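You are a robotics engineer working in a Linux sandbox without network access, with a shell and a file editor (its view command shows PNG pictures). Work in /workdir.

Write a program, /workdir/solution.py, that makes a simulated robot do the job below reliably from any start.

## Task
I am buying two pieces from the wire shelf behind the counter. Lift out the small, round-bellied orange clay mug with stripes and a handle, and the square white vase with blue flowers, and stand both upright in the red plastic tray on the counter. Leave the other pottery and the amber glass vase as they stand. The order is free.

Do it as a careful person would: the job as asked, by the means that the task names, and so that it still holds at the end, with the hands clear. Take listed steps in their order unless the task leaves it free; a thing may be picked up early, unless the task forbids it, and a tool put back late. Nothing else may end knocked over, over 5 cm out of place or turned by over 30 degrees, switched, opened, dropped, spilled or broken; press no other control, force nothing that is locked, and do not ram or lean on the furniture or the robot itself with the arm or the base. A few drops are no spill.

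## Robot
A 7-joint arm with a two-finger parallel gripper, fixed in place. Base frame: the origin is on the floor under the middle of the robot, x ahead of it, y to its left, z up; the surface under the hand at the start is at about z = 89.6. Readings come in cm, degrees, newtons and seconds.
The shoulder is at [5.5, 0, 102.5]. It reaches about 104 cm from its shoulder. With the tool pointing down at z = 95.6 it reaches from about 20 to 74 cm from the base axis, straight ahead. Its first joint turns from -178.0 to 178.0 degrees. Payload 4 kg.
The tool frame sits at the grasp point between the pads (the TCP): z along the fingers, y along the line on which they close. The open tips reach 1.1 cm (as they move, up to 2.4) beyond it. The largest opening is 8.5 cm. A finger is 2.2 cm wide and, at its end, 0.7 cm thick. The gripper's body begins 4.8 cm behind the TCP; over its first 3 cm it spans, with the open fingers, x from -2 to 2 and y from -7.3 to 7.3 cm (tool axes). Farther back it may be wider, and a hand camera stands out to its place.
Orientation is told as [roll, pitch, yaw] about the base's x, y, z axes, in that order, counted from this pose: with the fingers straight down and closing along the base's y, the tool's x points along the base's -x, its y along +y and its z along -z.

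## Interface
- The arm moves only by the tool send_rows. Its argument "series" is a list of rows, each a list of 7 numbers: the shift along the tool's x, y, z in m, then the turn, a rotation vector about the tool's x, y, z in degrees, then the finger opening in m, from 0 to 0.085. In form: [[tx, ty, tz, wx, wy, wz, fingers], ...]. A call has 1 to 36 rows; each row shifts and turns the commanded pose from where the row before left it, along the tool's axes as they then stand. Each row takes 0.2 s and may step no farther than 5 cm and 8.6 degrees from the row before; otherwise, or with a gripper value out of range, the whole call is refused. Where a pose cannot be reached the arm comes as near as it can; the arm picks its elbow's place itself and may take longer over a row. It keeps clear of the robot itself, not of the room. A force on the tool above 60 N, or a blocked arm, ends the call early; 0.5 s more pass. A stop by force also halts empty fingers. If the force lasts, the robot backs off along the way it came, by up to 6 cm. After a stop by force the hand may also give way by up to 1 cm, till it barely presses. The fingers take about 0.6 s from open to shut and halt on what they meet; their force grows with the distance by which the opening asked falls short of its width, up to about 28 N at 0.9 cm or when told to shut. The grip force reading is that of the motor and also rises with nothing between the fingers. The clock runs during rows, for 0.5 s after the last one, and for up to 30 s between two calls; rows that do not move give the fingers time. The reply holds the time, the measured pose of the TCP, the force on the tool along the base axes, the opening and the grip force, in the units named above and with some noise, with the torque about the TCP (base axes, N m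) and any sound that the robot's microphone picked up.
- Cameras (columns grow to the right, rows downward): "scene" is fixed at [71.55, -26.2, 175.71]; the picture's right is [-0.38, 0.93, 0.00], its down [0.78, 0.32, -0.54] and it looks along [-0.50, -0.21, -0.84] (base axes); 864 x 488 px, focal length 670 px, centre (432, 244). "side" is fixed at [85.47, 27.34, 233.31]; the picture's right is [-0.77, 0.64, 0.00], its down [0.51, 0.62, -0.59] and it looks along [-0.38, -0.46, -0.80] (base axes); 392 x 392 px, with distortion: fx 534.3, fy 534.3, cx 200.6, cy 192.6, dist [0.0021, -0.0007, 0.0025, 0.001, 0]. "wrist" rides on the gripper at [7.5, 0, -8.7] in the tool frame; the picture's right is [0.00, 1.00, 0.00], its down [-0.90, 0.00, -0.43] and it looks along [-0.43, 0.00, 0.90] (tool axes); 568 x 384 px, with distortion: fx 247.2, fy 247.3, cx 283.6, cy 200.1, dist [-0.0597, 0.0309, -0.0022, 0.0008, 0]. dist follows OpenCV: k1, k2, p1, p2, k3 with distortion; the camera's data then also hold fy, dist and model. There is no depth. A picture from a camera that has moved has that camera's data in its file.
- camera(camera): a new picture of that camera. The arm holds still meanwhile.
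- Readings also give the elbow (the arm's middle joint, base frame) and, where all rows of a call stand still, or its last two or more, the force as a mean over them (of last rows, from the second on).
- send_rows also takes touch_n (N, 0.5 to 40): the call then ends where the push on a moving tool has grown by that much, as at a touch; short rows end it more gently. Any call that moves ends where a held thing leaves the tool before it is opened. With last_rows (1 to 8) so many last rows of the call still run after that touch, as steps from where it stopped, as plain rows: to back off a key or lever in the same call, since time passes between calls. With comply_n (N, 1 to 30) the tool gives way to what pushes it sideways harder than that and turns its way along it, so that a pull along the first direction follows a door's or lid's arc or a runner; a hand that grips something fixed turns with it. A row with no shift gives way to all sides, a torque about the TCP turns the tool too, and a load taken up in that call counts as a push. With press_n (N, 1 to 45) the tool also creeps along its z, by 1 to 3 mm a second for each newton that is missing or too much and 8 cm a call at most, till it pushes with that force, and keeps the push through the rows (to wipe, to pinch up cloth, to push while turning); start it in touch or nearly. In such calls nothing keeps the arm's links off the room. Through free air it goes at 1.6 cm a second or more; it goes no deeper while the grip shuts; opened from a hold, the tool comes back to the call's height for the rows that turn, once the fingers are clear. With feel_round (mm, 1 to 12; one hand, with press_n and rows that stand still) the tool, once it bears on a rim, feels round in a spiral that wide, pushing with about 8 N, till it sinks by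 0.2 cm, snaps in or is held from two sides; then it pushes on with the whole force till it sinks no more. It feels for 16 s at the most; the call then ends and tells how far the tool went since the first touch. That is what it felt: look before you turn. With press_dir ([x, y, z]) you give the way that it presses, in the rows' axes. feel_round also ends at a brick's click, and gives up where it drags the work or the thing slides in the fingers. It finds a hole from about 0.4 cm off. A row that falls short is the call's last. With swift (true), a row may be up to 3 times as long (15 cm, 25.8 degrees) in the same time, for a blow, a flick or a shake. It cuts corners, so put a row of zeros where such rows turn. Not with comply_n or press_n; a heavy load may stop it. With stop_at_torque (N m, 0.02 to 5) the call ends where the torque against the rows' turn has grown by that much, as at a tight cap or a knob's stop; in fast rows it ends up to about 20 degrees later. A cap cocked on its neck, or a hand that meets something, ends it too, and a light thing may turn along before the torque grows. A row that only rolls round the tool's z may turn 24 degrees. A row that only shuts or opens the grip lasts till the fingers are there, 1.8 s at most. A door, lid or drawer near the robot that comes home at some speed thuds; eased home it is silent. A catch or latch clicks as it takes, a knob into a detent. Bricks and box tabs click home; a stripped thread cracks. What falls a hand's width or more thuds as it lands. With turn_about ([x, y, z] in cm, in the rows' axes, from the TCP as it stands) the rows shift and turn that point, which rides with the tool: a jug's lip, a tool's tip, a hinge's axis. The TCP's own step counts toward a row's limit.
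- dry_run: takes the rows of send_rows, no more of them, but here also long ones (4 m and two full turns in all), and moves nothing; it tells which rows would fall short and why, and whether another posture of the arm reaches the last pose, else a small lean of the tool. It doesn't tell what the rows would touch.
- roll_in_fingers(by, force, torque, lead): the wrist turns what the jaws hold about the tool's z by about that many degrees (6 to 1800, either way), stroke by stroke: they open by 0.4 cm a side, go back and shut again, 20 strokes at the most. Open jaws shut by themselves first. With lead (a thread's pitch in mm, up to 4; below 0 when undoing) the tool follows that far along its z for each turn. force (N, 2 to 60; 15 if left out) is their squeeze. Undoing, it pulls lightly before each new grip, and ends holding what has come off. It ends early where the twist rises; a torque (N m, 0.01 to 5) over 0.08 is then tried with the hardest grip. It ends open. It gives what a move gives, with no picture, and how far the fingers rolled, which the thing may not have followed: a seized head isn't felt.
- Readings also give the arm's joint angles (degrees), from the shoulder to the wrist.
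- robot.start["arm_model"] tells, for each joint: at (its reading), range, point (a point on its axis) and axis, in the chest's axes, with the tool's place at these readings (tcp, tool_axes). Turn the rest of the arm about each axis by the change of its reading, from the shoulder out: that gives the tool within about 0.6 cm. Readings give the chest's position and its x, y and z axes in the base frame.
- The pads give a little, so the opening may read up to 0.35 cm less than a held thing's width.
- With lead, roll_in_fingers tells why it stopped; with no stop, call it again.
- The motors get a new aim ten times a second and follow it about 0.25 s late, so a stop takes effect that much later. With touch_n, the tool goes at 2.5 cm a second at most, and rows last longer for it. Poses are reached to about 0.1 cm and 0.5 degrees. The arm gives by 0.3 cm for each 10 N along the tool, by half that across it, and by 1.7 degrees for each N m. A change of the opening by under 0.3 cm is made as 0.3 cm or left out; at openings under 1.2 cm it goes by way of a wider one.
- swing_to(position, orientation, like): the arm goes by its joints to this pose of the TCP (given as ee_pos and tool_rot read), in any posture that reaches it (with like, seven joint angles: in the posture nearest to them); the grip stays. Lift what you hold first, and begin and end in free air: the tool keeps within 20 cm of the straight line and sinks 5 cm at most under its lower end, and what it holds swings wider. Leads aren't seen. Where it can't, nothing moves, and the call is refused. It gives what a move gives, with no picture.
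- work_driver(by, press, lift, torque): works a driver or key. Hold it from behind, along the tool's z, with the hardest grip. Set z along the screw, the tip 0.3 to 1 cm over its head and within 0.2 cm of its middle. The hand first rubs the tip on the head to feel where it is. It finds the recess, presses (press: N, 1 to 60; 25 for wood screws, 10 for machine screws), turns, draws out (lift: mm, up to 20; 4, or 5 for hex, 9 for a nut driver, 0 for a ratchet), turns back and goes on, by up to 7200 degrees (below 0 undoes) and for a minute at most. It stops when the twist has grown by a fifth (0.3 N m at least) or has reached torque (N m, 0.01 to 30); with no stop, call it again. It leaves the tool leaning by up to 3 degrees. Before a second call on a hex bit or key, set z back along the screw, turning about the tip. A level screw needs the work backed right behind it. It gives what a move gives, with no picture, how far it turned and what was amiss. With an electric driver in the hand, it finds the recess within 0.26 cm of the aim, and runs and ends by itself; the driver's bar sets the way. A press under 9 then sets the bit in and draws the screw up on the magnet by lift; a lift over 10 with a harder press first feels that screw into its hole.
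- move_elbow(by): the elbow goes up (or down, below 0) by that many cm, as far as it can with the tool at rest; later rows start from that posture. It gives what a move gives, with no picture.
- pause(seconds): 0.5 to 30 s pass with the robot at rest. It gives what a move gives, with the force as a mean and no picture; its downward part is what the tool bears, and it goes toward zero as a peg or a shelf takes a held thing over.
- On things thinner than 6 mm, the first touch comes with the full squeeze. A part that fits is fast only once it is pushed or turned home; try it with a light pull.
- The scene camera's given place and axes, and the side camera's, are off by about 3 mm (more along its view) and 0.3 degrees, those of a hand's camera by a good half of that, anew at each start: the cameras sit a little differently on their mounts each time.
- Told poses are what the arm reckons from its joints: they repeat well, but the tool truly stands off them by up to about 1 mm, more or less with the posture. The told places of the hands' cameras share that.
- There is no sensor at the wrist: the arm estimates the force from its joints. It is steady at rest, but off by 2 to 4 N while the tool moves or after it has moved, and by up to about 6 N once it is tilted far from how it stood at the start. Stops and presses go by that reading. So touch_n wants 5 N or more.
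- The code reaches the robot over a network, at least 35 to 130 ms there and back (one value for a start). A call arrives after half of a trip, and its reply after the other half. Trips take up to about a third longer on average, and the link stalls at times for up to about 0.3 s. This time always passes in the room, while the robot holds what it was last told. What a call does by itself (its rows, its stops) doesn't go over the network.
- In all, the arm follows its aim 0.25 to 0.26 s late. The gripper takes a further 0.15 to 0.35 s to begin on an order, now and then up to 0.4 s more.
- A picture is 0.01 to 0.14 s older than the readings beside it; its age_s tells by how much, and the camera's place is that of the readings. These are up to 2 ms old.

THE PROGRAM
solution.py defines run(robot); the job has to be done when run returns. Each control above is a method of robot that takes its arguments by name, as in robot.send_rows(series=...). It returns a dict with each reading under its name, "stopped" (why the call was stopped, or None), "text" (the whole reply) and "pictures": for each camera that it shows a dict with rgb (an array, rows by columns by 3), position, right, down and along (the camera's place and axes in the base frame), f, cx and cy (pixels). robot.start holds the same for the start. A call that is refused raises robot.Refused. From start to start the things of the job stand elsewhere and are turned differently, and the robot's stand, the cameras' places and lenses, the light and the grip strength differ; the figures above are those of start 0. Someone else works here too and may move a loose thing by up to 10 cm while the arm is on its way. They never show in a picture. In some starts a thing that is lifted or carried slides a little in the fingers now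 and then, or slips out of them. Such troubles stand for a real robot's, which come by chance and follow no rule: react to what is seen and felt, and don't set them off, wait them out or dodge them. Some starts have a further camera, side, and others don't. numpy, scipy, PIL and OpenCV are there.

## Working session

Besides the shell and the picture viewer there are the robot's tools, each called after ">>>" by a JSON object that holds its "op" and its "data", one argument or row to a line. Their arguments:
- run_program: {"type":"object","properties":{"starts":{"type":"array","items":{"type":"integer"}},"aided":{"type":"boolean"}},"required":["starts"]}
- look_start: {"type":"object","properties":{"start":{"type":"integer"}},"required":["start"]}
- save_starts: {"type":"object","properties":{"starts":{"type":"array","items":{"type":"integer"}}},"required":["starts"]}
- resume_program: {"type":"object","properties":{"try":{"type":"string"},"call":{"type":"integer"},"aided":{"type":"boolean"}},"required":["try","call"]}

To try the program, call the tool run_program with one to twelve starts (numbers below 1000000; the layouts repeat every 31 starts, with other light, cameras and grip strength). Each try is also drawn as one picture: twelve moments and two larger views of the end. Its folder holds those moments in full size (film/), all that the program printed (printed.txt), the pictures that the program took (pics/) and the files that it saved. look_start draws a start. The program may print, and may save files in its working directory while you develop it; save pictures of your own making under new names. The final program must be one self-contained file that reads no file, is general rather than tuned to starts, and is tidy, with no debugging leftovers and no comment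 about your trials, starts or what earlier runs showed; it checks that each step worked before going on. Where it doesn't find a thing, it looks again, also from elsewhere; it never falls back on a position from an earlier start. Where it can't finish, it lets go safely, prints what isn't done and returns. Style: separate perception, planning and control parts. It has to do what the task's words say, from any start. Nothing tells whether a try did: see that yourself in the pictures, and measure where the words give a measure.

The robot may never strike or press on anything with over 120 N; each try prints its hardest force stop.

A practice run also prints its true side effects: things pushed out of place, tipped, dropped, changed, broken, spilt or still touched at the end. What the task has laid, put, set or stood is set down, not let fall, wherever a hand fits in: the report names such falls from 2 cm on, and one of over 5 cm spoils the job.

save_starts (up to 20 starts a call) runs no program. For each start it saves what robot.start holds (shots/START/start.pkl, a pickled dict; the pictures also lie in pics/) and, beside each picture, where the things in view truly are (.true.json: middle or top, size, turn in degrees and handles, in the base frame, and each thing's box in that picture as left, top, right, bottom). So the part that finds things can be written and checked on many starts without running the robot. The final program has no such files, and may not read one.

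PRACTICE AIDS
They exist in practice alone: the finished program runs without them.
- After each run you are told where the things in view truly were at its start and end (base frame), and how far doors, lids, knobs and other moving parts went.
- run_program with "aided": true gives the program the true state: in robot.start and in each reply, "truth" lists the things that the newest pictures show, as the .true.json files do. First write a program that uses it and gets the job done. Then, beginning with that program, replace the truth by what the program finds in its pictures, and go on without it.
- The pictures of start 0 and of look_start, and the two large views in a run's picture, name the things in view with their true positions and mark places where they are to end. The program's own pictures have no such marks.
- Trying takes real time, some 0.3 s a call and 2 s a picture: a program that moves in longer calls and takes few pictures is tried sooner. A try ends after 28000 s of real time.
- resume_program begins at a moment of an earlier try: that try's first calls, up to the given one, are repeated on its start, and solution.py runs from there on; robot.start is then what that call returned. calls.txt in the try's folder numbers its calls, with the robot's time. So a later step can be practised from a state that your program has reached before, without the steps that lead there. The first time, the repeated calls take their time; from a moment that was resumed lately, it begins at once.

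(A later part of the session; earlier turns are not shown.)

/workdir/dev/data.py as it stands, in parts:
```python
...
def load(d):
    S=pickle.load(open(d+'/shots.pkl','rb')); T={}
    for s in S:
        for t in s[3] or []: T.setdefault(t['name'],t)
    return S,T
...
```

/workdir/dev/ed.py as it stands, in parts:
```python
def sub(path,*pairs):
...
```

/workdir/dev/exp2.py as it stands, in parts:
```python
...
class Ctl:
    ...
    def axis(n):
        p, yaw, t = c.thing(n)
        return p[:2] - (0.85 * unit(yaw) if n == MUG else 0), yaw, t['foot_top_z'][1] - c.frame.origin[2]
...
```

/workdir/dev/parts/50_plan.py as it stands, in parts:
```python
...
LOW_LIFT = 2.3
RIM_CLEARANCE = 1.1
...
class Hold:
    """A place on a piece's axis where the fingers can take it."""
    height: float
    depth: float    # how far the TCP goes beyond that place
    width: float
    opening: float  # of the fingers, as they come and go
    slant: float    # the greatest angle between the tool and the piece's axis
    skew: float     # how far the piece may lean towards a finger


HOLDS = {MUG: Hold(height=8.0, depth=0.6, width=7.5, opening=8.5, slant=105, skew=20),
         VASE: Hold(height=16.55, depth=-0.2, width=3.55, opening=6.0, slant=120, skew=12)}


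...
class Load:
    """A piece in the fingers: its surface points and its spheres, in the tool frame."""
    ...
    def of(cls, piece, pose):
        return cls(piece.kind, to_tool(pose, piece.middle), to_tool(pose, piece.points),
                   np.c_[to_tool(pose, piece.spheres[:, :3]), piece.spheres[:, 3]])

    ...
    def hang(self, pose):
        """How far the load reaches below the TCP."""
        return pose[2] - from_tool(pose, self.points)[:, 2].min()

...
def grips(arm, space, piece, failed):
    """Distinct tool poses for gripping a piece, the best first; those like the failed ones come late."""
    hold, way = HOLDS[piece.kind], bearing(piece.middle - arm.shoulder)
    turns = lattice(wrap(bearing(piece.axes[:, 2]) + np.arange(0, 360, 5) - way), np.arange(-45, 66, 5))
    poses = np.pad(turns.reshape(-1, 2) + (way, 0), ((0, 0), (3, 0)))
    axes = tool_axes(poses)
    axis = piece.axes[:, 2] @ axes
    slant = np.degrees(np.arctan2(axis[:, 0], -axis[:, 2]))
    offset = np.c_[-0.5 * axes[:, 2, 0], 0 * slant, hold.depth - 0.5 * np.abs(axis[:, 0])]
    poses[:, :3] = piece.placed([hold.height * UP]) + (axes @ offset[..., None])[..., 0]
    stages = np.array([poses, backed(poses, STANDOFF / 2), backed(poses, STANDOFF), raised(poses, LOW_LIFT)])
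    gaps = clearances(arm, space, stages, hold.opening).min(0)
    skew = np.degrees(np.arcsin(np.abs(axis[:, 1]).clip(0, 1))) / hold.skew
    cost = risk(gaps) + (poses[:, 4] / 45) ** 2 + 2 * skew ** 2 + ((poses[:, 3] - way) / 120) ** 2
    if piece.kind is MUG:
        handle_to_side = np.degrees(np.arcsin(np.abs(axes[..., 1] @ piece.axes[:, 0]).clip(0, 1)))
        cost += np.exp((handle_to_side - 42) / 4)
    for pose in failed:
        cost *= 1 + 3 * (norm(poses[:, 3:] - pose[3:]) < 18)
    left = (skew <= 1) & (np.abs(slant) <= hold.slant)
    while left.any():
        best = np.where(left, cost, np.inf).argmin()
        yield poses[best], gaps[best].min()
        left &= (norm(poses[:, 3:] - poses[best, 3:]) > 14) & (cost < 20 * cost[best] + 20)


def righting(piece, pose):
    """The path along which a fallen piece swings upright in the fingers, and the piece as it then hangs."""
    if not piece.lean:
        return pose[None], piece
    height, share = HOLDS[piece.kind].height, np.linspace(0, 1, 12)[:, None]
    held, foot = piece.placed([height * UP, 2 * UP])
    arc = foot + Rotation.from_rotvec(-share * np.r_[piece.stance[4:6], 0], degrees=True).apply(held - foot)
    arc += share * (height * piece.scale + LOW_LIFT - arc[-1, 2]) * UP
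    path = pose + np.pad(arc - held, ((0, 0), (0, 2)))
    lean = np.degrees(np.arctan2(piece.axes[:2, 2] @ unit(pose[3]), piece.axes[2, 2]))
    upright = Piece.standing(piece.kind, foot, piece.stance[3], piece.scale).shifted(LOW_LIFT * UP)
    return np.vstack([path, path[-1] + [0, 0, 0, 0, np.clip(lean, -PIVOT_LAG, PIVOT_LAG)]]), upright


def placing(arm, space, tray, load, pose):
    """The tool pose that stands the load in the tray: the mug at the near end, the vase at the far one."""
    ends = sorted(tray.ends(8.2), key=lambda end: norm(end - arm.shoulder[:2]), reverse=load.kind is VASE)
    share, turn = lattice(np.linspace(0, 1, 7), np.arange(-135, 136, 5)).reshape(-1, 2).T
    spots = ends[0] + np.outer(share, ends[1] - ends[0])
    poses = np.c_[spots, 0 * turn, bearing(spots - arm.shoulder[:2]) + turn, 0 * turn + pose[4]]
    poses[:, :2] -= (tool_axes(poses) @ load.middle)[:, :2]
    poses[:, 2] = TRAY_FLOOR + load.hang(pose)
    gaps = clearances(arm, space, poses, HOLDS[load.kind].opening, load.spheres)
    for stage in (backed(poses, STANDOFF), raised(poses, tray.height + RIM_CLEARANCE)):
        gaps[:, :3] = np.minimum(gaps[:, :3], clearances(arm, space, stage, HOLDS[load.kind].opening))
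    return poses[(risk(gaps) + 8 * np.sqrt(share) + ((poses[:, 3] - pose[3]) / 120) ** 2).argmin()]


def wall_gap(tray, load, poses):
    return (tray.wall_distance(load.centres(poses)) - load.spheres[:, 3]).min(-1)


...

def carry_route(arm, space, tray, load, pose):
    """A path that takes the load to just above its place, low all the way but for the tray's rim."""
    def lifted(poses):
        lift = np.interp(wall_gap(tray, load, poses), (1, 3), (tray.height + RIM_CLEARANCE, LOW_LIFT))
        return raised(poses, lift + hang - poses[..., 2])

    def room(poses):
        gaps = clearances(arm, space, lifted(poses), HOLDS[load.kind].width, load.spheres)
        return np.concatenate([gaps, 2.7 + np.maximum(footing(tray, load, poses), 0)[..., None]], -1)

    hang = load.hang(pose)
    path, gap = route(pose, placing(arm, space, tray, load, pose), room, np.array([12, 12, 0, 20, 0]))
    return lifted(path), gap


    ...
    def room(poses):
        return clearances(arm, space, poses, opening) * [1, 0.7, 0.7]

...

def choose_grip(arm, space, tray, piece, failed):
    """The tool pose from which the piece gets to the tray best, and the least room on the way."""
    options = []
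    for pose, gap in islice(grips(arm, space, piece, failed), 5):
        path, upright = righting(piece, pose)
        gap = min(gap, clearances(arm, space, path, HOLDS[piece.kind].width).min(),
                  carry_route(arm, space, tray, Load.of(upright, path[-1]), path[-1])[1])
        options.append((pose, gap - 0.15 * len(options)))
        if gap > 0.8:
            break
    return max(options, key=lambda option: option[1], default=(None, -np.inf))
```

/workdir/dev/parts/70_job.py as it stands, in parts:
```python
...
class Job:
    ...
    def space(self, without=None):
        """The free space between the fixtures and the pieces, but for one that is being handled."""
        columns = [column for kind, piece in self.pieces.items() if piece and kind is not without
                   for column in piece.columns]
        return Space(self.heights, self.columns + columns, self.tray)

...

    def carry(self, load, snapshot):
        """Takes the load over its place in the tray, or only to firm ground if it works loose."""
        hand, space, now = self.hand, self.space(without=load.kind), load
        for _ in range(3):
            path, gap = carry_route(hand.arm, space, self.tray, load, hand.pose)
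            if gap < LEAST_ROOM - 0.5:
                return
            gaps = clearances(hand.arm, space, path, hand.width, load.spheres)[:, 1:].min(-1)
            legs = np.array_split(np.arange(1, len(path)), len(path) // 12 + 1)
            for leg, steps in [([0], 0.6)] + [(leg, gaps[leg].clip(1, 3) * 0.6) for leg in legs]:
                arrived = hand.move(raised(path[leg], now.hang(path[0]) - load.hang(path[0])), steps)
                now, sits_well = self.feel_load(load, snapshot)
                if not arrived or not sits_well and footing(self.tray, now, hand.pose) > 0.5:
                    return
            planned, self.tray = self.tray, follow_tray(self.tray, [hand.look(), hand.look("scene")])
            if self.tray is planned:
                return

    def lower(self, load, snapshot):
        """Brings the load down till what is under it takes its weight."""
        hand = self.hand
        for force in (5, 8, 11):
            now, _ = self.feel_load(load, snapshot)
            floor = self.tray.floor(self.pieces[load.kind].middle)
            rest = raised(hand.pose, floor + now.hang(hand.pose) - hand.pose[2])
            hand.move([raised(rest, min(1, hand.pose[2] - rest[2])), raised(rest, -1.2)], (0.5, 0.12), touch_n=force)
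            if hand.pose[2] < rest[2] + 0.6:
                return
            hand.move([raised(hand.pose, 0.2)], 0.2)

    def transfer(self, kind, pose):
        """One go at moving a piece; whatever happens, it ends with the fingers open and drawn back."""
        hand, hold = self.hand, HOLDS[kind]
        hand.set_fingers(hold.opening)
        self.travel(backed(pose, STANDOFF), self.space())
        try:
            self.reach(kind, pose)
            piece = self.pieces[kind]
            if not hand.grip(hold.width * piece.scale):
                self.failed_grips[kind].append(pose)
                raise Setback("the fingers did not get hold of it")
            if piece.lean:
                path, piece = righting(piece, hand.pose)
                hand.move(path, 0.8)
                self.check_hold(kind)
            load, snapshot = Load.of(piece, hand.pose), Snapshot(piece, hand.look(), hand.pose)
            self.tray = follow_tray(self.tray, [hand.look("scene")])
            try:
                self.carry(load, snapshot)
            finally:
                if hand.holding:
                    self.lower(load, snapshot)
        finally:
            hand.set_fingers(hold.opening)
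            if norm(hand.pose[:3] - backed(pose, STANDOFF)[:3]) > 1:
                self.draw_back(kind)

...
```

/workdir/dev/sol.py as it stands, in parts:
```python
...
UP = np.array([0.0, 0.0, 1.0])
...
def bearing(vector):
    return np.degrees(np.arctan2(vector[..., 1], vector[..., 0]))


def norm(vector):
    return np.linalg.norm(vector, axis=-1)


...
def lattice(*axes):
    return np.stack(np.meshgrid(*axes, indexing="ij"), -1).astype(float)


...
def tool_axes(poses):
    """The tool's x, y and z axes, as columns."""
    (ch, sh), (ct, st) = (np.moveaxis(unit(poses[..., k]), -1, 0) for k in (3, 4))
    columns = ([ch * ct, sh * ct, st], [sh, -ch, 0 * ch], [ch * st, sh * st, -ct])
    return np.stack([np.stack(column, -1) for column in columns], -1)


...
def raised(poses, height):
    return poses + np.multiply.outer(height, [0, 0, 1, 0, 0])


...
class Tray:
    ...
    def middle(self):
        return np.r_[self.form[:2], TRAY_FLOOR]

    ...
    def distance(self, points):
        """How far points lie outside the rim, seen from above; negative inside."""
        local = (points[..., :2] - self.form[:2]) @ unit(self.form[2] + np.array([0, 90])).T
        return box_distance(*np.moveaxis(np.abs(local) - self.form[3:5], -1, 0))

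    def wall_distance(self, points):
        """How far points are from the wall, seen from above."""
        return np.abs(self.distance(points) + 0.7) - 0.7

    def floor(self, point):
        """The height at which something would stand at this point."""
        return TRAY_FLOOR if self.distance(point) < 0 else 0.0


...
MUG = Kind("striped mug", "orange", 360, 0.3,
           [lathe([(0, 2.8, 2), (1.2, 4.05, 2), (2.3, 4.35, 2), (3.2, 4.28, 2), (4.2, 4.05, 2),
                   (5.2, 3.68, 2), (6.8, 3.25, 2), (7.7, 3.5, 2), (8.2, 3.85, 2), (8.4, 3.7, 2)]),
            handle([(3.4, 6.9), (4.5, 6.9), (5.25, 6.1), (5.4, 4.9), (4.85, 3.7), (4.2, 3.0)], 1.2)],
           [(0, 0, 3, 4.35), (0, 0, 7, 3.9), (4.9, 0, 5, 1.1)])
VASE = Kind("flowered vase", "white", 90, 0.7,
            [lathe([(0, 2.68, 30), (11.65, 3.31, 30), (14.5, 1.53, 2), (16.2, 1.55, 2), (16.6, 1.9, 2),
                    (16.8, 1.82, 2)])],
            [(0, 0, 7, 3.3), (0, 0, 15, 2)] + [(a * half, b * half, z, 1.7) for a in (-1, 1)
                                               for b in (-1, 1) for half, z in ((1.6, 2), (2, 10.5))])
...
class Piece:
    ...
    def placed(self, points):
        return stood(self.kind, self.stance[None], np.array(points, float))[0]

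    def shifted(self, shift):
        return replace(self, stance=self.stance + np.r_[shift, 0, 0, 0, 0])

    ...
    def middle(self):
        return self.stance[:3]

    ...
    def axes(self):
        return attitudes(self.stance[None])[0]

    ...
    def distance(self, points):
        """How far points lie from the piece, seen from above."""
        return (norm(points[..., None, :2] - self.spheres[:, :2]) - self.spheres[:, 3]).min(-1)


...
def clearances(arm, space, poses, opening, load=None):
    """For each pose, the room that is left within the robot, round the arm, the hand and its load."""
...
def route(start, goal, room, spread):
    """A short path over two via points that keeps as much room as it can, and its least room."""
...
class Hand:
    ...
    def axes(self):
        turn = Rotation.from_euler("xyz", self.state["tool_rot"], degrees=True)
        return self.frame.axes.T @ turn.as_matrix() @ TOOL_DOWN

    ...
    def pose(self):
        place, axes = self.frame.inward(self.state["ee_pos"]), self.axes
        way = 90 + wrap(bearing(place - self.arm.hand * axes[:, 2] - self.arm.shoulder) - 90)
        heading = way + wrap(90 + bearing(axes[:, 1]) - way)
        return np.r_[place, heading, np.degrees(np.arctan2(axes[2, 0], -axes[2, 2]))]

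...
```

```bash
cd /workdir && cat dev/parts/40_arm.py dev/parts/45_space.py dev/parts/60_hand.py; cat dev/exp_drop.py dev/harness.py dev/mk.sh dev/ev.py
```

```text
# ======================================================================================
# Planning: the arm
# ======================================================================================

STAND = [((5.5, 0, 75), (5.5, 0, 102), 6.0), ((-4.7, 17.2, 75), (-4.7, 17.2, 150), 2.8),
         ((-3, 11, 151), (0, 23, 150), 4.5)]


class Arm:
    """The arm's kinematics in the counter frame. All plans keep the elbow on top."""

    def __init__(self, start, frame):
        model = start["arm_model"]
        axes, origin = start["chest axes"] @ frame.axes, frame.inward(start["chest position"])
        self.yaw = frame.yaw
        self.rest, self.limits = np.array(model["at"]), np.array(model["range"]).T
        self.pivots, self.hinges = model["point"] @ axes + origin, model["axis"] @ axes
        self.tcp = model["tcp"] @ axes + origin
        self.tool = Rotation.from_matrix((model["tool_axes"] @ axes).T).as_matrix()
        self.shoulder = np.r_[self.pivots[0, :2], self.pivots[1, 2]]
        self.upper, self.fore, self.hand = norm(np.diff([*self.pivots[1::2], self.tcp], axis=0))
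        self.stand = [(frame.inward(foot), frame.inward(tip), radius) for foot, tip, radius in STAND]

    def stand_distance(self, points):
        """How far points are from the robot's own foot and camera mast."""
        least = np.inf
        for foot, tip, radius in self.stand:
            along = np.clip((points - foot) @ (tip - foot) / norm(tip - foot) ** 2, 0, 1)
            least = np.minimum(least, norm(points - foot - along[..., None] * (tip - foot)) - radius)
        return least

    def forward(self, joints):
        """The tool's place and axes, and the joints' pivots and hinge lines."""
        turns = Rotation.from_rotvec(self.hinges * (joints - self.rest)[:, None], degrees=True)
        turn, shift, pivots, hinges = np.eye(3), np.zeros(3), [], []
        for own, pivot, hinge in zip(turns.as_matrix(), self.pivots, self.hinges):
            pivots.append(turn @ pivot + shift)
            hinges.append(turn @ hinge)
            turn, shift = turn @ own, shift + turn @ (pivot - own @ pivot)
        return turn @ self.tcp + shift, turn @ self.tool, np.array(pivots), np.array(hinges)

    def posture(self, pose):
        """The joint angles that reach a pose with the elbow on top."""
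        way = bearing(backed(pose, self.hand)[:2] - self.shoulder[:2])
        roll = wrap(way - pose[3]) * np.sign(self.hinges[6] @ self.tool[:, 2])
        joints = np.array([wrap(way + self.yaw), 10, 0, 85, 0, 70, roll])
        for _ in range(80):
            place, axes, pivots, hinges = self.forward(joints)
            error = np.r_[pose[:3] - place,
                          30 * Rotation.from_matrix(tool_axes(pose) @ axes.T).as_rotvec()]
            if norm(error) < 0.05:
                break
            jacobian = np.c_[np.cross(hinges, place - pivots), 30 * hinges].T
            jacobian[:, 2] = 0
            step = np.degrees(jacobian.T @ np.linalg.solve(jacobian @ jacobian.T + np.eye(6), error))
            joints = np.clip(joints + step * min(1, 20 / np.abs(step).max()), *self.limits)
        return joints

    def links(self, poses):
        """Elbow and wrist at these poses, and how far the arm is from its limits, in about cm."""
        fingers = tool_axes(poses)[..., 2]
        wrist = poses[..., :3] - self.hand * fingers
        reach = wrist - self.shoulder
        span, radius = norm(reach), np.maximum(norm(reach[..., :2]), 1e-6)
        cosine = (self.upper ** 2 + span ** 2 - self.fore ** 2) / (2 * self.upper * span)
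        rise = (np.arctan2(reach[..., 2], radius) + np.arccos(np.clip(cosine, -1, 1)))[..., None]
        elbow = self.shoulder + self.upper * np.concatenate(
            [np.cos(rise) * reach[..., :2] / radius[..., None], np.sin(rise)], -1)
        bend = np.degrees(np.arccos(np.clip(((wrist - elbow) * fingers).sum(-1) / self.fore, -1, 1)))
        roll = np.abs(wrap(poses[..., 3] - bearing(reach)))
        slack = np.minimum.reduce([1.5 * (self.upper + self.fore - 0.8 - span), (span - 27) / 2,
                                   (113 - bend) / 3, (bend - 5) / 3, (radius - 10) / 2,
                                   (reach[..., 1] - 2) / 2, (150 - roll) / 5])
        return elbow, wrist, slack


# ======================================================================================
# Planning: free space and routes
# ======================================================================================

HEADROOM = 54.0
SHELF_SETBACK = 3.5
LINK_RADIUS = 5.2
WRIST_CAMERA = np.array([7.5, 0, -8.7])
EFFORT = np.array([1, 1, 1, 0.2, 0.3])


class Space:
    """Distances to a height map, to columns of (x, y, radius, top), and to the deck above."""

    def __init__(self, heights, columns, tray):
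        self.tray = tray
        levels = np.arange(62, dtype=np.float32)
        filled = levels < heights[..., None]
        filled[0, -1] = True
        self.field = np.where(filled, 0.5 - ndimage.distance_transform_edt(filled),
                              ndimage.distance_transform_edt(~filled) - 0.5)
        for x, y, radius, top in columns:
            sideways = norm(GROUND[..., None, :2] - [x, y]) - radius
            self.field = np.minimum(self.field, box_distance(sideways, levels - top))

    def distance(self, points):
        cells = np.moveaxis(points - GROUND[0, 0], -1, 0)
        return np.minimum(ndimage.map_coordinates(self.field, cells, order=1, mode="nearest"),
                          box_distance(SHELF_SETBACK - points[..., 1], HEADROOM - points[..., 2]))

    def footroom(self, points):
        """How far points are above the counter and the tray, with some allowance for their being well known."""
        if not self.tray:
            return points[..., 2]
        wall = box_distance(self.tray.wall_distance(points), points[..., 2] - self.tray.height)
        return np.minimum(points[..., 2], wall) + 0.3


def hand_spheres(opening):
    """Spheres (x, y, z, radius) in the tool frame that cover gripper, camera and wrist."""
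    half, tip = opening / 2, 1.1 + 1.3 * np.sqrt(max(0, 1 - (opening / 8.5) ** 2))
    spheres = [(0, 0, -6.8, 2.2), (0, 0, -9.5, 4), (0, 0, -13, 4.2), (0, 0, -17, 4.3),
               (0, 0, -21, 4.3), (0, 0, -26, 5), (0, 0, -31, 5.5), (-3.6, 0, -10.8, 2.6),
               (8, 0, -10, 2.2)]
    for side in (-1, 1):
        spheres += [(0, side * (half + 0.1), tip - 0.9, 1.1), (0, side * (half + 0.3), tip - 2.8, 1.3),
                    (0, side * (half + 0.9), tip - 5.2, 2.1), (0, side * (3.3 + 0.45 * half), -6.3, 2.3),
                    (0, side * 5, -8.3, 2.2), (6, side * 2.6, -15, 2.8)]
    return np.array(spheres)


def clearances(arm, space, poses, opening, load=None):
    """For each pose, the room that is left within the robot, round the arm, the hand and its load."""
    elbow, wrist, slack = arm.links(poses)
    forearm = np.linspace(elbow, wrist, 5, endpoint=False, axis=-2)
    hand = hand_spheres(opening)
    points = from_tool(poses, hand[:, :3])
    stand = np.minimum(arm.stand_distance(forearm).min(-1) - LINK_RADIUS + 2,
                       (arm.stand_distance(points) - hand[:, 3]).min(-1) - 3)
    gaps = [np.minimum(slack, np.maximum(stand / 2, -1)),
            space.distance(forearm).min(-1) - LINK_RADIUS,
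            (np.minimum(space.distance(points), space.footroom(points)) - hand[:, 3]).min(-1)]
    if load is not None:
        gaps.append((space.distance(from_tool(poses, load[:, :3])) - load[:, 3]).min(-1))
    return np.stack(gaps, -1)


def risk(gaps):
    return np.exp(np.clip(2.5 - gaps, -20, 10) / 0.9).sum(-1)


def densify(nodes):
    path = [nodes[0]]
    for a, b in zip(nodes[:-1], nodes[1:]):
        path += list(np.linspace(a, b, int(norm((b - a) * EFFORT)) + 2)[1:])


def route(start, goal, room, spread):
    """A short path over two via points that keeps as much room as it can, and its least room."""
    marks = np.sin(np.linspace(0, np.pi / 2, 17)) ** 2
    fractions = (marks[:-1, None] + marks[1:, None]) / 2
    bounds = np.minimum(start, goal) - 2 * spread, np.maximum(start, goal) + 2 * spread

    def merit(vias):
        nodes = np.insert(vias.clip(*bounds), [0, 2], [start, goal], axis=1)
        legs = np.diff(nodes, axis=1)
        danger = risk(room(nodes[:, :-1, None] + legs[:, :, None] * fractions)) @ np.diff(marks)
        return -(norm(legs * EFFORT) * (1 + 2 * danger)).sum(-1)

    vias, _ = maximise(merit, [np.linspace(start, goal, 4)[1:3]], spread, rounds=14, brood=300)
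    path = densify([start, *vias.clip(*bounds), goal])
    return path, room(path).min()


def viewpoints_along(arm, space, xs, y, z, tilt):
    """Tool poses along the counter, each turned aside as far as the arm needs for room."""
    for x in xs:
        poses = np.array([(x, y, z, 90 - 0.4 * x - np.sign(x) * turn, tilt) for turn in range(0, 36, 5)])
        roomy = clearances(arm, space, poses, 8.5).min(-1) > 1.7
        if roomy.any():
            yield poses[roomy][0]


def viewpoints_round(arm, space, point, count=4):
    """Tool poses that show a point well and from sides as different as the room allows."""
    turn, slope, distance, squint = lattice(np.arange(-90, 91, 15), (-15, 5, 20, 32, 44), (31, 37, 43),
                                            (0, -20, 20)).reshape(-1, 4).T
    heading = bearing(point - arm.shoulder) + turn
    eyes = backed(np.c_[np.tile(point, (len(turn), 1)), heading, slope], distance[:, None])
    poses = eyes + np.c_[np.zeros((len(turn), 3)), squint, 0 * turn + 10]
    poses[:, :3] -= tool_axes(poses) @ WRIST_CAMERA
    gaps = clearances(arm, space, poses, 8.5) * [1, 0.6, 0.6]
    sight = space.distance(np.linspace(point, eyes[:, :3], 15)[3:]).min(0)
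    cost = risk(np.c_[gaps, sight / 2, poses[:, 2] / 2 - 5]) + (turn / 100) ** 2 + (squint / 50) ** 2 + distance / 15 - slope / 25
    chosen = []
    for _ in range(count):
        chosen.append(cost.argmin())
        cost += 5 * np.exp(-norm(eyes[:, :2] - eyes[chosen[-1], :2]) / 8)
    return sorted(poses[chosen], key=lambda pose: pose[3])


# ======================================================================================
# Control: the robot's controls
# ======================================================================================

class Setback(Exception):
    """A step did not work."""


class Hand:
    """Moves the tool and takes pictures, all in the counter frame."""

    def __init__(self, robot, frame):
        self.robot, self.state, self.opening = robot, robot.start, 8.5
        self.palettes = {"wrist": Palette(), "scene": Palette()}
        self.use_frame(frame)

    def use_frame(self, frame):
        self.frame, self.arm = frame, Arm(self.robot.start, frame)

    @property
    def axes(self):
        turn = Rotation.from_euler("xyz", self.state["tool_rot"], degrees=True)
        return self.frame.axes.T @ turn.as_matrix() @ TOOL_DOWN

    @property
    def pose(self):
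        place, axes = self.frame.inward(self.state["ee_pos"]), self.axes
        way = 90 + wrap(bearing(place - self.arm.hand * axes[:, 2] - self.arm.shoulder) - 90)
        heading = way + wrap(90 + bearing(axes[:, 1]) - way)
        return np.r_[place, heading, np.degrees(np.arctan2(axes[2, 0], -axes[2, 2]))]

    @property
    def width(self):
        return self.state["gripper_width"]

    @property
    def holding(self):
        return self.state["grasp_force"] > 5 and self.width > 1

    def picture(self, camera="wrist"):
        return self.robot.camera(camera=camera)["pictures"][camera]

    def view(self, picture, camera="wrist"):
        return View(picture, self.frame, self.palettes[camera], self.width if camera == "wrist" else None)

    def look(self, camera="wrist"):
        return self.view(self.picture(camera), camera)

    def _call(self, control, **arguments):
        try:
            self.state = control(**arguments)
        except self.robot.Refused as refusal:
            raise Setback(f"the robot refused a move ({refusal})") from refusal
        return not self.state["stopped"]

    def _rows(self, path, steps):
        nodes = np.array([self.pose, *path])
        nodes[0, 3] = nodes[1, 3] + wrap(nodes[0, 3] - nodes[1, 3])
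        legs, turns = np.diff(nodes, axis=0), np.clip(np.multiply(steps, 3), 1.5, 7)
        times = np.r_[0, np.cumsum(np.maximum(norm(legs[:, :3]) / steps, norm(legs[:, 3:]) / turns) + 1e-9)]
        ticks = np.linspace(0, times[-1], int(np.ceil(times[-1])) + 1)[1:]
        place, axes, rows = nodes[0, :3], self.axes, []
        for pose in np.column_stack([np.interp(ticks, times, column) for column in nodes.T]):
            twist = Rotation.from_matrix(axes.T @ tool_axes(pose)).as_rotvec(degrees=True)
            rows.append(np.r_[(pose[:3] - place) @ axes / 100, twist, self.opening / 100].tolist())
            place, axes = pose[:3], tool_axes(pose)
        return rows

    def move(self, path, steps, **options):
        """Follows the path at so many cm a row, for all legs or for each; tells whether it got there."""
        rows = self._rows(path, steps)
        return (all(self._call(self.robot.send_rows, series=rows[first:first + 36], **options)
                    for first in range(0, len(rows), 36))
                and norm(self.pose[:3] - path[-1][:3]) < 1)

    def swing(self, pose, like=None):
        """Goes to a nearby pose by the joints; by default, this also puts the elbow back on top."""
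        turn = Rotation.from_matrix(self.frame.axes @ tool_axes(pose) @ TOOL_DOWN)
        try:
            return self._call(self.robot.swing_to, position=self.frame.outward(pose[:3]).tolist(),
                              orientation=turn.as_euler("xyz", degrees=True).tolist(),
                              like=list(map(float, self.arm.posture(pose) if like is None else like)))
        except Setback:
            return self.move([pose], 1.5)

    def set_fingers(self, opening):
        self.opening = float(opening)
        self._call(self.robot.send_rows, series=[[0, 0, 0, 0, 0, 0, self.opening / 100]] * 2)

    def grip(self, width):
        """Shuts on a thing of about this width, then eases off so that it cannot be squeezed out."""
        self.set_fingers(width - 0.9)
        if not self.holding or abs(self.width - width) > 0.6:
            return False
        self.set_fingers(self.width - 0.25)
        return self.holding


_carry=Job.carry; _dropped=set()
def _drop(self,load,snapshot):
    if load.kind in _dropped: return _carry(self,load,snapshot)
    _dropped.add(load.kind); hand=self.hand
    rng=np.random.default_rng(int(hand.robot.start['pictures']['wrist']['rgb'].sum())+len(_dropped))
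    path,gap=carry_route(hand.arm,self.space(without=load.kind),self.tray,load,hand.pose)
    mid=from_tool(path,load.middle[None])[:,0]; d=self.tray.distance(mid)
    if load.kind is MUG: w=3.*(np.abs(np.abs(mid[:,1]-1.75)-1.2)<.7)+(np.abs(d+.5)<2.5)
    else: w=2.*(np.abs(np.abs(mid[:,1]-1.75)-1.2)<.7)+(np.abs(d+.5)<3)
    i=rng.choice(len(w),p=w/w.sum())
    hand.move(path[:1],.6) and hand.move(path[1:i+1],1.5); hand.set_fingers(8.5); hand._call(hand.robot.pause,seconds=1.5)
    self.feel_load(load,snapshot)
Job.carry=_drop

# ---- dev harness
import pickle as _pk, traceback as _tb, sys as _sys
class _Rec:
    def __init__(s, r): s._r=r; s.start=r.start; s.Refused=r.Refused; s.shots=[]; s.last=r.start; s.n=0; s.tag=None
    def __getattr__(s, name):
        def call(**kw):
            fr=_sys._getframe(1); st=[]; hand=None
            while fr and fr.f_code.co_name not in('run',):
                st.append(fr.f_code.co_name); o=fr.f_locals.get('self'); hand=o if isinstance(o,Hand) else hand; fr=fr.f_back
            tag='/'.join(st[::-1][-4:]); s.n+=1
            try: rep=getattr(s._r,name)(**kw)
            except s.Refused as e: log(s.n,tag,'REFUSED',e); raise
            if name=='camera':
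                c=kw['camera']; s.shots.append((c,rep['pictures'][c],{k:v for k,v in s.last.items() if k not in('pictures','truth')},rep.get('truth'),s.tag or tag)); log(s.n,'pic',len(s.shots)-1,c)
            elif name=='dry_run': log(s.n,tag,rep['text'][:200])
            else:
                s.last=rep; old=hand.state; hand.state=rep; p=hand.pose; hand.state=old
                tr=' '.join('%s%s y%d t%d'%(t['name'][-4:],hand.frame.inward(t['centre']).round(1).tolist(),wrap(t['yaw']-hand.frame.yaw),t['tilt']) for t in rep.get('truth') or [] if t['name'] in('striped clay mug','square flowered vase'))
                log(s.n,tag,'t',rep['time'],p.round(1).tolist(),'F',rep['ft_force'],'w',rep['gripper_width'],rep['grasp_force'],'q',np.round(rep['joint angles']).astype(int).tolist(),(rep['stopped'] or '')[:70],tr,*[x[:80] for x in rep['text'].split('\n') if any(k in x for k in('sound','hear','out of reach'))])
            return rep
        return call
def log(*a):
    with open('log.txt','a') as f: f.write(' '.join(map(str,a)).replace(', ',',')+'\n')
_run=run
def run(robot):
    r=_Rec(robot)
    try: _run(r)
    except Exception: log(_tb.format_exc()); raise
    finally: _pk.dump(r.shots,open('shots.pkl','wb'))
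def _fmt(x):
    if isinstance(x,Piece): return '%s %s m%.2f%s'%(x.kind.name[-4:],x.stance.round(2).tolist(),x.merit,'L%d'%x.lean if x.lean else '')
    if isinstance(x,Tray): return 'tray %s'%x.form.round(1).tolist()
    if isinstance(x,tuple): return ' '.join(map(_fmt,x))
    if isinstance(x,np.ndarray): return str(x.round(2).tolist()) if x.size<10 else 'path%d->%s'%(len(x),x[-1].round(1).tolist())
    if isinstance(x,(float,np.floating)): return '%.2f'%x
    if isinstance(x,list): return ' '.join(map(_fmt,x[:1]))
    return type(x).__name__
def _trace(name,only=None):
    f=globals()[name]
    def g(*a,**k):
        import time; t=time.process_time(); r=f(*a,**k)
        if only is None or _sys._getframe(1).f_code.co_name in only: log('  >',name,_fmt(r),'(%.1fs)'%(time.process_time()-t))
        return r
    globals()[name]=g
for _n in ('find_standing','find_piece','find_tray','follow_tray','choose_grip','carry_route','find_posts'):
    if _n in globals(): _trace(_n)
_trace('sighted_shift'); _trace('route',('free_route',))
_sl=Snapshot.slide
def _slide(s,*a):
    r=_sl(s,*a); log('  > slide',_fmt(r)); return r
Snapshot.slide=_slide
import builtins as _b
def print(*a): _b.print(*a); log('PRINT',*a)
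cd /workdir/dev; sh build.sh; cat sol.py $1 harness.py > ../solution.py; python -c "import sys; sys.path.insert(0,'/workdir'); import solution" && echo built
"""summary of runs: routes, moves that were stopped, matches"""
import sys,glob,re
for f in sorted(glob.glob(f'/workdir/runs/{sys.argv[1]}*/log.txt')):
    L=open(f).read().split('\n'); out=[]
    for i,l in enumerate(L):
        l=re.sub(r' \([\d.]+s\)','',l)
        if '> find_standing' in l or '> find_piece' in l and ('L' in l or 'None' in l): out.append(l.split()[2][0]+l.split()[-1][1:].lstrip('0') if 'None' not in l else 'None')
        elif '> sighted' in l: out.append(l.split()[-1][1:])
        elif '> choose_grip' in l: out.append('\n   grip'+l.split('choose_grip')[1])
        elif '> route' in l and float(l.split()[-1])<.5: out.append('ROUTE'+l.split()[-1])
        elif '> slide' in l:
            v=eval(l.split()[2]); m=float(l.split()[3])
            if m<.45 or max(abs(v[0]),abs(v[1]))>.5: out.append('slide'+l.split('slide')[1])
        elif 'REFUSED' in l: out.append('REFUSED'+l.split()[0])
        elif 'stopped' in l and 'lower' not in l and 'held thing' not in l or 'out of reach' in l: out.append('STOP'+l.split()[0])
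        elif l.startswith('PRINT') and 'stands in' not in l: out.append('<'+l.split(':')[-1][1:20]+'>')
        elif 'Error' in l: out.append(l)
    print(f.split('/')[-2],' '.join(out))
```

```bash
cd /workdir && cat dev/parts/10_view.py dev/parts/20_map.py
```

```text
# ======================================================================================
# Perception: pictures
# ======================================================================================

@dataclass
class Palette:
    """How a camera renders the white of the counter top and the red of the tray."""
    white: tuple = (255.0, 255.0, 255.0)
    red_hue: float = 7.0


class View:
    """An undistorted, white-balanced picture, with its camera placed in a frame."""

    def __init__(self, picture, frame, palette, opening=None):
        self.red_hue = palette.red_hue
        self.position = frame.inward(picture["position"])
        self.axes = np.array([picture[k] for k in ("right", "down", "along")]) @ frame.axes
        self.lens = np.array([[picture["f"], 0, picture["cx"]],
                              [0, picture.get("fy", picture["f"]), picture["cy"]],
                              [0, 0, 1]])
        rgb = np.asarray(picture["rgb"], np.float32)
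        rgb = cv2.undistort(rgb, self.lens, np.asarray(picture.get("dist", np.zeros(5)), float))
        self.rgb = cv2.GaussianBlur(rgb / np.float32(palette.white), (0, 0), 0.7)
        self.clear = np.pad(np.ones(np.subtract(rgb.shape[:2], 4), np.float32), 2)
        if opening is not None:
            self._mask_fingers(opening)

    def _mask_fingers(self, opening):
        tip, root = 0.042 * opening - 0.025, 0.054 * opening - 0.03
        top = 0.055 + 0.001 * opening ** 2
        outline = np.array([(tip, top), (tip + 0.125, top), (root + 0.21, top + 0.24),
                            (root + 0.56, top + 0.28), (root + 0.85, 0.62), (root + 0.85, 0.9),
                            (0, 0.9), (0, 0.63), (root, 0.63), (root, top + 0.38),
                            (tip, top + 0.22)])
        for side in (-1, 1):
            pixels = outline * [side, 1] * self.lens[0, 0] + self.lens[:2, 2]
            cv2.fillPoly(self.clear, [pixels.astype(np.int32)], 0)

    def project(self, points):
        seen = ((points - self.position) @ (self.lens @ self.axes).T).astype(np.float32)
        return np.where(seen[..., 2:] > 1, seen[..., :2] / np.maximum(seen[..., 2:], 1), -99)

    def read(self, layer, pixels):
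        """The values of the named layer at a two-dimensional array of pixels."""
        return cv2.remap(getattr(self, layer), pixels.astype(np.float32), None, cv2.INTER_LINEAR)

    def _coloured(self, hues, saturations, values):
        hue, saturation, value = cv2.split(cv2.cvtColor(self.rgb, cv2.COLOR_RGB2HSV))
        match = np.interp(wrap(hue), hues, (0, 1, 1, 0)).astype(np.float32)
        return match * ramp(saturation, *saturations) * ramp(value, *values)

    @cached_property
    def red(self):
        return self._coloured(self.red_hue + np.array([-28, -20, 3, 8]), (0.3, 0.6), (0.12, 0.28))

    @cached_property
    def orange(self):
        reddest = max(self.red_hue + 3, 5)
        return self._coloured((reddest, reddest + 5, 29, 36), (0.25, 0.5), (0.2, 0.55))

    @cached_property
    def amber(self):
        return self._coloured((15, 22, 48, 58), (0.15, 0.45), (0.1, 0.3))

    @cached_property
    def light(self):
        return self.rgb.min(-1)

    @cached_property
    def detail(self):
        tone = np.log(self.rgb.mean(-1) + 0.1)
        return np.tanh(5 * (cv2.GaussianBlur(tone, (0, 0), 1) - cv2.GaussianBlur(tone, (0, 0), 5)))

    @cached_property
    def bare(self):
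        """Where neither the fingers nor the tray are in the way."""
        tray = cv2.morphologyEx(self.red, cv2.MORPH_OPEN, np.ones((7, 7), np.uint8))
        return self.clear * ramp(cv2.dilate(tray, np.ones((5, 5), np.uint8)), 0.6, 0.2)

    @cached_property
    def dark(self):
        return ramp(self.rgb.max(-1), 0.35, 0.12)

    @cached_property
    def white(self):
        warmth = (self.rgb @ np.float32([0.45, 0.55, 0]) - self.light) / (self.rgb[..., 0] + 0.05)
        return ramp(self.light, 0.15, 0.45) * ramp(warmth, 0.22, 0.08)

    @cached_property
    def marks(self):
        """Small blue marks."""
        blue = self.rgb @ np.float32([-0.15, -0.85, 1]) / (self.rgb[..., 2] + 0.2)
        blue = cv2.morphologyEx(np.maximum(blue, 0), cv2.MORPH_TOPHAT, np.ones((15, 15), np.uint8))
        return cv2.GaussianBlur(ramp(blue, 0.025, 0.09), (0, 0), 1.5)

    @cached_property
    def flowered(self):
        """How much blue pattern on a white ground there is around each pixel."""
        blue = ramp(self.rgb[..., 2] - self.rgb[..., :2].max(-1), 0.08, 0.16)
        ground = ramp(cv2.blur(self.white, (9, 9)), 0.6, 0.9)
        return ramp(cv2.GaussianBlur(blue * ground, (0, 0), 8), 0, 0.03)


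def consensus(views, layer, points, doubt=1.0):
    """The mean of a layer at the points, over the views that show them; few views count less."""
    total, count = 0.0, doubt
    for view in views:
        pixels = view.project(points.reshape(len(points), -1, 3))
        clear = view.read("clear", pixels)
        total, count = total + clear * view.read(layer, pixels), count + clear
    return (total / count).reshape(points.shape[:-1])


def contrast(views, layer, inner, outer, mask="clear"):
    """How much a layer falls from the inner points to the outer ones, per view and point."""
    falls = []
    for view in views:
        a, b = view.project(inner), view.project(outer)
        clear = view.read(mask, a) * view.read(mask, b)
        falls.append(clear * (view.read(layer, a) - view.read(layer, b)))
    return np.array(falls)


# ======================================================================================
# Perception: counter and tray
# ======================================================================================

WIRE_RADIUS = 0.15
TRAY_FLOOR = 0.4


def edge_contrast(views, lines, *margins):
    """Rates lines (direction of the normal, distance, height) as the counter's far edge."""
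    normal = np.pad(unit(lines[:, :1]), ((0, 0), (0, 0), (0, 1)))
    along = np.linspace(-55, 55, 120)[:, None] * np.cross(normal, UP)
    points = lines[:, 1, None, None] * normal + lines[:, 2, None, None] * UP + along
    falls = [contrast(views, "light", points - m * normal, points + m * normal, "bare")
             for m in margins]
    support = np.maximum(np.min(falls, axis=0), 0).mean(-1)
    return np.sqrt(support).mean(0) ** 2


def frame_on(line, frame):
    direction, distance, height = line
    origin = frame.outward(np.r_[distance * unit(direction), height])
    return Frame(wrap(frame.yaw + direction - 90), origin)


def find_counter(views, frame):
    """The counter frame, from the edge where the light top ends before the dark shelf."""
    lines = lattice(np.arange(0, 360, 2), np.arange(25, 75), [0]).reshape(-1, 3)
    lines = lines[np.argsort(-edge_contrast(views, lines, 1.5, 4))[:200]]
    line, strength = maximise(lambda lines: edge_contrast(views, lines, 0.8, 2.5, 6), lines,
                              [2, 1, 0], brood=300)
    return frame_on(line, frame), strength


def refine_counter(views, frame):
    """The counter frame, set at the level where the shelf's wires coincide in all views."""
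    def sharpness(level):
        deck = lattice(np.arange(-25, 25, 0.1), np.arange(6, 18, 0.5), [level])
        return np.square(np.diff(consensus(views, "light", deck), axis=0)).mean()

    line = [90, 0, max(np.arange(-3, 3, 0.1), key=sharpness) + WIRE_RADIUS]
    for margin in (1.0, 0.2):
        line, _ = maximise(lambda lines: edge_contrast(views, lines, margin), [line], [1.5, 1, 0])
    return frame_on(line, frame)


def find_palette(views):
    """The palette, from views of the counter that are not yet balanced."""
    top = lattice(np.arange(-35, 35), np.arange(-26, -2), [0])[:, :, 0]
    colours = np.concatenate([view.read("rgb", view.project(top))[
        view.read("clear", view.project(top)) > 0.99] for view in views])
    white = np.median(colours[colours.min(-1) >= np.median(colours.min(-1))], axis=0)
    hue, saturation, _ = cv2.cvtColor((colours / white)[None], cv2.COLOR_RGB2HSV)[0].T
    reds = wrap(hue)[(saturation > 0.6) & (np.abs(wrap(hue)) < 18)]
    return Palette(255 * white, np.median(reds) if len(reds) > 50 else 0.0)


@dataclass
class Tray:
    form: np.ndarray  # x, y, yaw, half length, half width, and the height of the rim's outer edge

    @property
    def middle(self):
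        return np.r_[self.form[:2], TRAY_FLOOR]

    @property
    def height(self):
        return max(self.form[5] + 0.3, 3.6)

    def ends(self, inset):
        return [self.form[:2] + side * (self.form[3] - inset) * unit(self.form[2]) for side in (-1, 1)]

    def distance(self, points):
        """How far points lie outside the rim, seen from above; negative inside."""
        local = (points[..., :2] - self.form[:2]) @ unit(self.form[2] + np.array([0, 90])).T
        return box_distance(*np.moveaxis(np.abs(local) - self.form[3:5], -1, 0))

    def wall_distance(self, points):
        """How far points are from the wall, seen from above."""
        return np.abs(self.distance(points) + 0.7) - 0.7

    def floor(self, point):
        """The height at which something would stand at this point."""
        return TRAY_FLOOR if self.distance(point) < 0 else 0.0


def tray_rims(forms, margin):
    corner, run, turn = 3.2, np.linspace(0.05, 0.95, 10), np.linspace(10, 80, 5)
    core = np.r_[np.c_[np.ones(10), run], np.ones((5, 2)), np.c_[run, np.ones(10)]]
    normal = unit(np.r_[np.zeros(10), turn, np.full(10, 90)])
    quarter = core * (forms[:, None, 3:5] - corner) + normal * (corner + margin)
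    local = np.concatenate([quarter * s for s in ((1, 1), (1, -1), (-1, 1), (-1, -1))], 1)
    flat = forms[:, None, :2] + local @ unit(forms[:, 2:3] + [0, 90])
    return np.dstack([flat, np.broadcast_to(forms[:, 5:], flat.shape[:2])])


def rim_contrast(views, forms, margin):
    return contrast(views, "red", tray_rims(forms, -margin), tray_rims(forms, margin)).mean((0, 2))


def find_tray(views):
    """The red tray on the counter, or None."""
    top = lattice(np.arange(-60, 60, 0.5), np.arange(-40, 10, 0.5), [3])[:, :, 0]
    red = ndimage.binary_opening(consensus(views, "red", top, 0.2) > 0.5, iterations=2)
    blobs, count = ndimage.label(ndimage.binary_closing(red, iterations=3))
    if not count:
        return None
    blob = top[blobs == 1 + np.argmax(np.bincount(blobs.ravel())[1:])]
    centre, (length, width), yaw = cv2.minAreaRect(blob[:, :2].astype(np.float32))
    if length < width:
        length, width, yaw = width, length, yaw + 90
    form = [*centre, yaw, length / 2, width / 2, 3.2]
    for margin in (1.0, 0.3):
        form, strength = maximise(lambda forms: rim_contrast(views, forms, margin), [form],
                                  margin * np.array([1, 1, 3, 1, 1, 0.5]))
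    return Tray(form) if strength > 0.15 and form[3] > 10 and form[4] > 6 else None


def follow_tray(tray, views):
    """The same tray, or a new one if the views clearly show that it has been moved."""
    form = tray.form
    for margin in (3.0, 1.0):
        form, strength = maximise(lambda forms: rim_contrast(views, forms, margin), [form],
                                  margin * np.array([2, 2, 6, 0, 0, 0]), brood=200)
    stayed = rim_contrast(views, tray.form[None], 1.0)[0] > 0.7 * strength
    return tray if stayed or strength < 0.2 else Tray(form)


# ======================================================================================
# Perception: what stands in the way
# ======================================================================================

GROUND = lattice(np.arange(-70, 61), np.arange(-45, 61), [0])[:, :, 0]
MAP_LEVELS = np.arange(1.0, 27)
POST_RADIUS = 1.4


def stereo_layer(view):
    """Colour with its fine detail stressed, and the mask as a fourth channel."""
    tone = np.sqrt(0.4 * view.rgb / view.rgb[view.clear > 0].mean())
    return np.dstack([3 * tone - 2 * cv2.GaussianBlur(tone, (0, 0), 4), view.clear])


def drops(view, partners):
    """How far below the camera each second pixel lies, by sweeping a level plane through the views."""
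    rows, columns = view.clear.shape
    rays = np.linalg.inv(view.lens @ view.axes)
    own, layers = stereo_layer(view), [stereo_layer(other) for other in partners]
    nearness = np.linspace(0.3, 2.8, 90) / view.position[2]
    costs = []
    for near in nearness:
        misfits = []
        for other, layer in zip(partners, layers):
            shear = np.eye(3) + near * np.outer(other.position - view.position, UP)
            warped = cv2.warpPerspective(layer, other.lens @ other.axes @ shear @ rays,
                                         (columns, rows), flags=cv2.WARP_INVERSE_MAP | cv2.INTER_LINEAR)
            misfit = np.minimum(cv2.transform(cv2.absdiff(own, warped), np.ones((1, 4))), 0.5)
            misfits.append(cv2.blur(misfit, (5, 5))[::2, ::2])
        costs.append(np.sort(misfits, axis=0)[:(len(partners) + 1) // 2].mean(0))
    costs = smooth_costs(np.stack(costs, -1))
    best = np.clip(costs.argmin(-1), 1, len(nearness) - 2)
    before, least, after = (np.take_along_axis(costs, best[..., None] + k, -1)[..., 0]
                            for k in (-1, 0, 1))
    level = best + np.clip((before - after) / (2 * (before + after - 2 * least) + 1e-6), -1, 1)
    drop = 1 / np.interp(level, np.arange(len(nearness)), nearness)
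    return np.float32(drop * view.clear[::2, ::2])


def smooth_costs(costs, slope=0.03, jump=0.5):
    """Semi-global matching: neighbouring pixels prefer neighbouring depths."""
    total = np.zeros_like(costs)
    for axis in (0, 1):
        for way in (1, -1):
            carried = np.zeros_like(costs.swapaxes(0, axis)[0])
            for cost, out in zip(costs.swapaxes(0, axis)[::way], total.swapaxes(0, axis)[::way]):
                carried -= carried.min(-1, keepdims=True)
                beside = cv2.erode(carried, np.ones((1, 3), np.uint8)) + slope
                carried = cost + np.minimum(np.minimum(carried, beside), jump)
                out += carried
    return total


def stereo_votes(sweep):
    """For each level over each ground point: how many views see it as solid, and how many as free."""
    voxels = GROUND.reshape(-1, 1, 3) + MAP_LEVELS[:, None] * UP
    votes = np.zeros((2, *voxels.shape[:2]))
    for view in sweep if len(sweep) > 2 else []:
        partners = sorted(sweep, key=lambda other: norm(other.position - view.position))[1:5]
        drop = cv2.remap(drops(view, partners), view.project(voxels) / 2, None, cv2.INTER_NEAREST)
        behind = norm(voxels - view.position) * (1 - drop / (view.position[2] - MAP_LEVELS))
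        votes += (drop > 0) & np.array([(behind > -0.3) & (behind < 3), behind <= -0.3])
    return votes.reshape(2, *GROUND.shape[:2], -1)


def height_map(votes):
    """The height of what stands on each ground point."""
    solid, free = votes
    filled = (solid >= 3) & (solid > free)
    lumps, _ = ndimage.label(filled)
    filled &= (np.bincount(lumps.ravel()) > 30)[lumps]
    return (filled * (MAP_LEVELS + 0.5)).max(-1)


def erased(heights, distance, top):
    """The height map without a thing and its fringe, given each ground point's distance from it."""
    low = heights < top + 3
    others = ndimage.binary_closing(heights > 0) & ~(low & (distance < 1.2))
    others = ndimage.binary_opening(others, iterations=2)
    return np.where(low & (distance < 4) & ~others, 0, heights)


def find_posts(views, heights):
    """The places of the shelf's front posts: tall spots of the map, set by their inner edges."""
    def edge(places, side):
        line = np.pad(places, ((0, 0), (0, 1)))[:, None] + np.arange(4, 28)[:, None] * UP
        total = 0.0
        for view in views:
            out = np.pad(unit(bearing(line - view.position) - 90 * side), ((0, 0), (0, 0), (0, 1)))
            total += contrast([view], "dark", line + (POST_RADIUS - 0.3) * out,
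                              line + (POST_RADIUS + 0.3) * out)[0].mean(1)
        return total

    tall = (heights > 21) & (np.abs(GROUND[..., 1] - 4) <= 3)
    posts = []
    for (run,) in ndimage.find_objects(ndimage.label(ndimage.binary_closing(tall.any(1), iterations=2))[0]):
        xs = GROUND[run, 0, 0]
        nearest, side = xs[np.abs(xs).argmin()], -np.sign(xs.mean())
        places = lattice(nearest - side * np.arange(0, 4, 0.2), np.arange(2.6, 4.5, 0.2)).reshape(-1, 2)
        post = places[edge(places, side).argmax()]
        posts += [post - (side * shift, 0) for shift in (0, 2, 4)]
    return posts
```

```bash
cd /workdir/dev && cat ed.py && cat > e1.py <<'EOF'
from ed import sub
sub('50_plan.py',
("""    depth: float    # how far the TCP goes beyond that place
""","""    depths: tuple   # how far the TCP goes beyond that place, at slants of 0, 60 and 90 degrees
"""),
("""HOLDS = {MUG: Hold(height=8.0, depth=0.6, width=7.5, opening=8.5, slant=105, skew=20),
         VASE: Hold(height=16.55, depth=-0.2, width=3.55, opening=6.0, slant=120, skew=12)}
""","""HOLDS = {MUG: Hold(height=8.0, depths=(0.6, 0.15, -0.4), width=7.5, opening=8.5, slant=105, skew=20),
         VASE: Hold(height=16.55, depths=(-0.2, -0.65, -0.7), width=3.55, opening=6.0, slant=120, skew=12)}
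"""),
("""    offset = np.c_[-0.5 * axes[:, 2, 0], 0 * slant, hold.depth - 0.5 * np.abs(axis[:, 0])]
""","""    offset = np.c_[-0.5 * axes[:, 2, 0], 0 * slant, np.interp(np.abs(slant), (0, 60, 90), hold.depths)]
"""),
(("def righting(piece, pose):","    path = pose + np.pad(arc - held"),
'''def lift_height(tray, gap):
    """How high a piece is carried at this distance from the tray's wall: as low as may be."""
    return np.interp(gap, (1, 3), (tray.height + RIM_CLEARANCE, LOW_LIFT))


def righting(tray, piece, pose):
    """The path along which a fallen piece swings upright in the fingers, and the piece as it then hangs."""
    if not piece.lean:
        return pose[None], piece
    height, share = HOLDS[piece.kind].height, np.linspace(0, 1, 12)[:, None]
    held, foot = piece.placed([height * UP, 2 * UP])
    lift = lift_height(tray, tray.wall_distance(foot) - 4)
    arc = foot + Rotation.from_rotvec(-share * np.r_[piece.stance[4:6], 0], degrees=True).apply(held - foot)
    arc += share * (height * piece.scale + lift - arc[-1, 2]) * UP
'''),
("piece.scale).shifted(LOW_LIFT * UP)","piece.scale).shifted(lift * UP)"),
(("def placing(","    gaps = clearances(arm, space, poses, HOLDS[load.kind].opening, load.spheres)"),
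'''def tray_spots(arm, tray, kind):
    """Places in the tray, the best first: the near end for the mug, the far one for the vase."""
    ends = sorted(tray.ends(8.2), key=lambda end: norm(end - arm.shoulder[:2]), reverse=kind is VASE)
    return np.linspace(*ends, 7)


def spare_spots(tray, piece, neighbour):
    """Places on the counter where a piece is out of its neighbour's way, the nearest first."""
    spots = lattice(np.arange(-40, 41, 4), np.arange(-22, -5, 4)).reshape(-1, 2)
    spots = spots[(tray.distance(spots) > 7) & (neighbour.distance(spots) > 15)]
    return spots[np.argsort(norm(spots - piece.middle[:2]))[:20]]


def placing(arm, space, load, pose, spots):
    """The tool pose that stands the load on one of the spots, an early one if there is room."""
    tray = space.tray
    rank, turn = lattice(range(len(spots)), np.arange(-135, 136, 5)).reshape(-1, 2).T
    share, spots = rank / rank.max(), spots[rank.astype(int)]
    poses = np.c_[spots, 0 * turn, bearing(spots - arm.shoulder[:2]) + turn, 0 * turn + pose[4]]
    poses[:, :2] -= (tool_axes(poses) @ load.middle)[:, :2]
    poses[:, 2] = tray.floor(spots[0]) + load.hang(pose)
'''),
(("def carry_route(","    def room(poses):\n        gaps = clearances(arm, space, lifted"),
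'''def carry_route(arm, space, load, pose, spots):
    """A path that takes the load to just above its place, low all the way but for the tray's rim."""
    def lifted(poses):
        return raised(poses, lift_height(tray, wall_gap(tray, load, poses)) + hang - poses[..., 2])

'''),
("""    hang = load.hang(pose)
    path, gap = route(pose, placing(arm, space, tray, load, pose), room""","""    tray, hang = space.tray, load.hang(pose)
    path, gap = route(pose, placing(arm, space, load, pose, spots), room"""),
("""def choose_grip(arm, space, tray, piece, failed):
    \"\"\"The tool pose from which the piece gets to the tray best,""","""def choose_grip(arm, space, piece, spots, failed):
    \"\"\"The tool pose from which the piece gets to its place best,"""),
("path, upright = righting(piece, pose)","path, upright = righting(space.tray, piece, pose)"),
("carry_route(arm, space, tray, Load.of(upright, path[-1]), path[-1])[1])","carry_route(arm, space, Load.of(upright, path[-1]), path[-1], spots)[1])"),
)
sub('70_job.py',
("""    def carry(self, load, snapshot):
        \"\"\"Takes the load over its place in the tray, or""","""    def carry(self, load, snapshot, spots):
        \"\"\"Takes the load over one of the spots, or"""),
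("carry_route(hand.arm, space, self.tray, load, hand.pose)","carry_route(hand.arm, space, load, hand.pose, spots)"),
("raised(rest, -1.2)]","raised(rest, -2.5)]"),
("def transfer(self, kind, pose):","def transfer(self, kind, pose, spots):"),
("righting(piece, hand.pose)","righting(self.tray, piece, hand.pose)"),
("self.carry(load, snapshot)","self.carry(load, snapshot, spots)"),
)
EOF
sed -n 1,30p ed.py >/dev/null
```

```text
def sub(path,*pairs):
    path='/workdir/dev/parts/'+path; s=open(path).read()
    for old,new in pairs:
        if isinstance(old,tuple):
            a=s.index(old[0]); b=s.index(old[1],a+1) if old[1] else len(s); s=s[:a]+new+s[b:]
        else:
            assert s.count(old)==1,(s.count(old),old); s=s.replace(old,new)
    open(path,'w').write(s)
```

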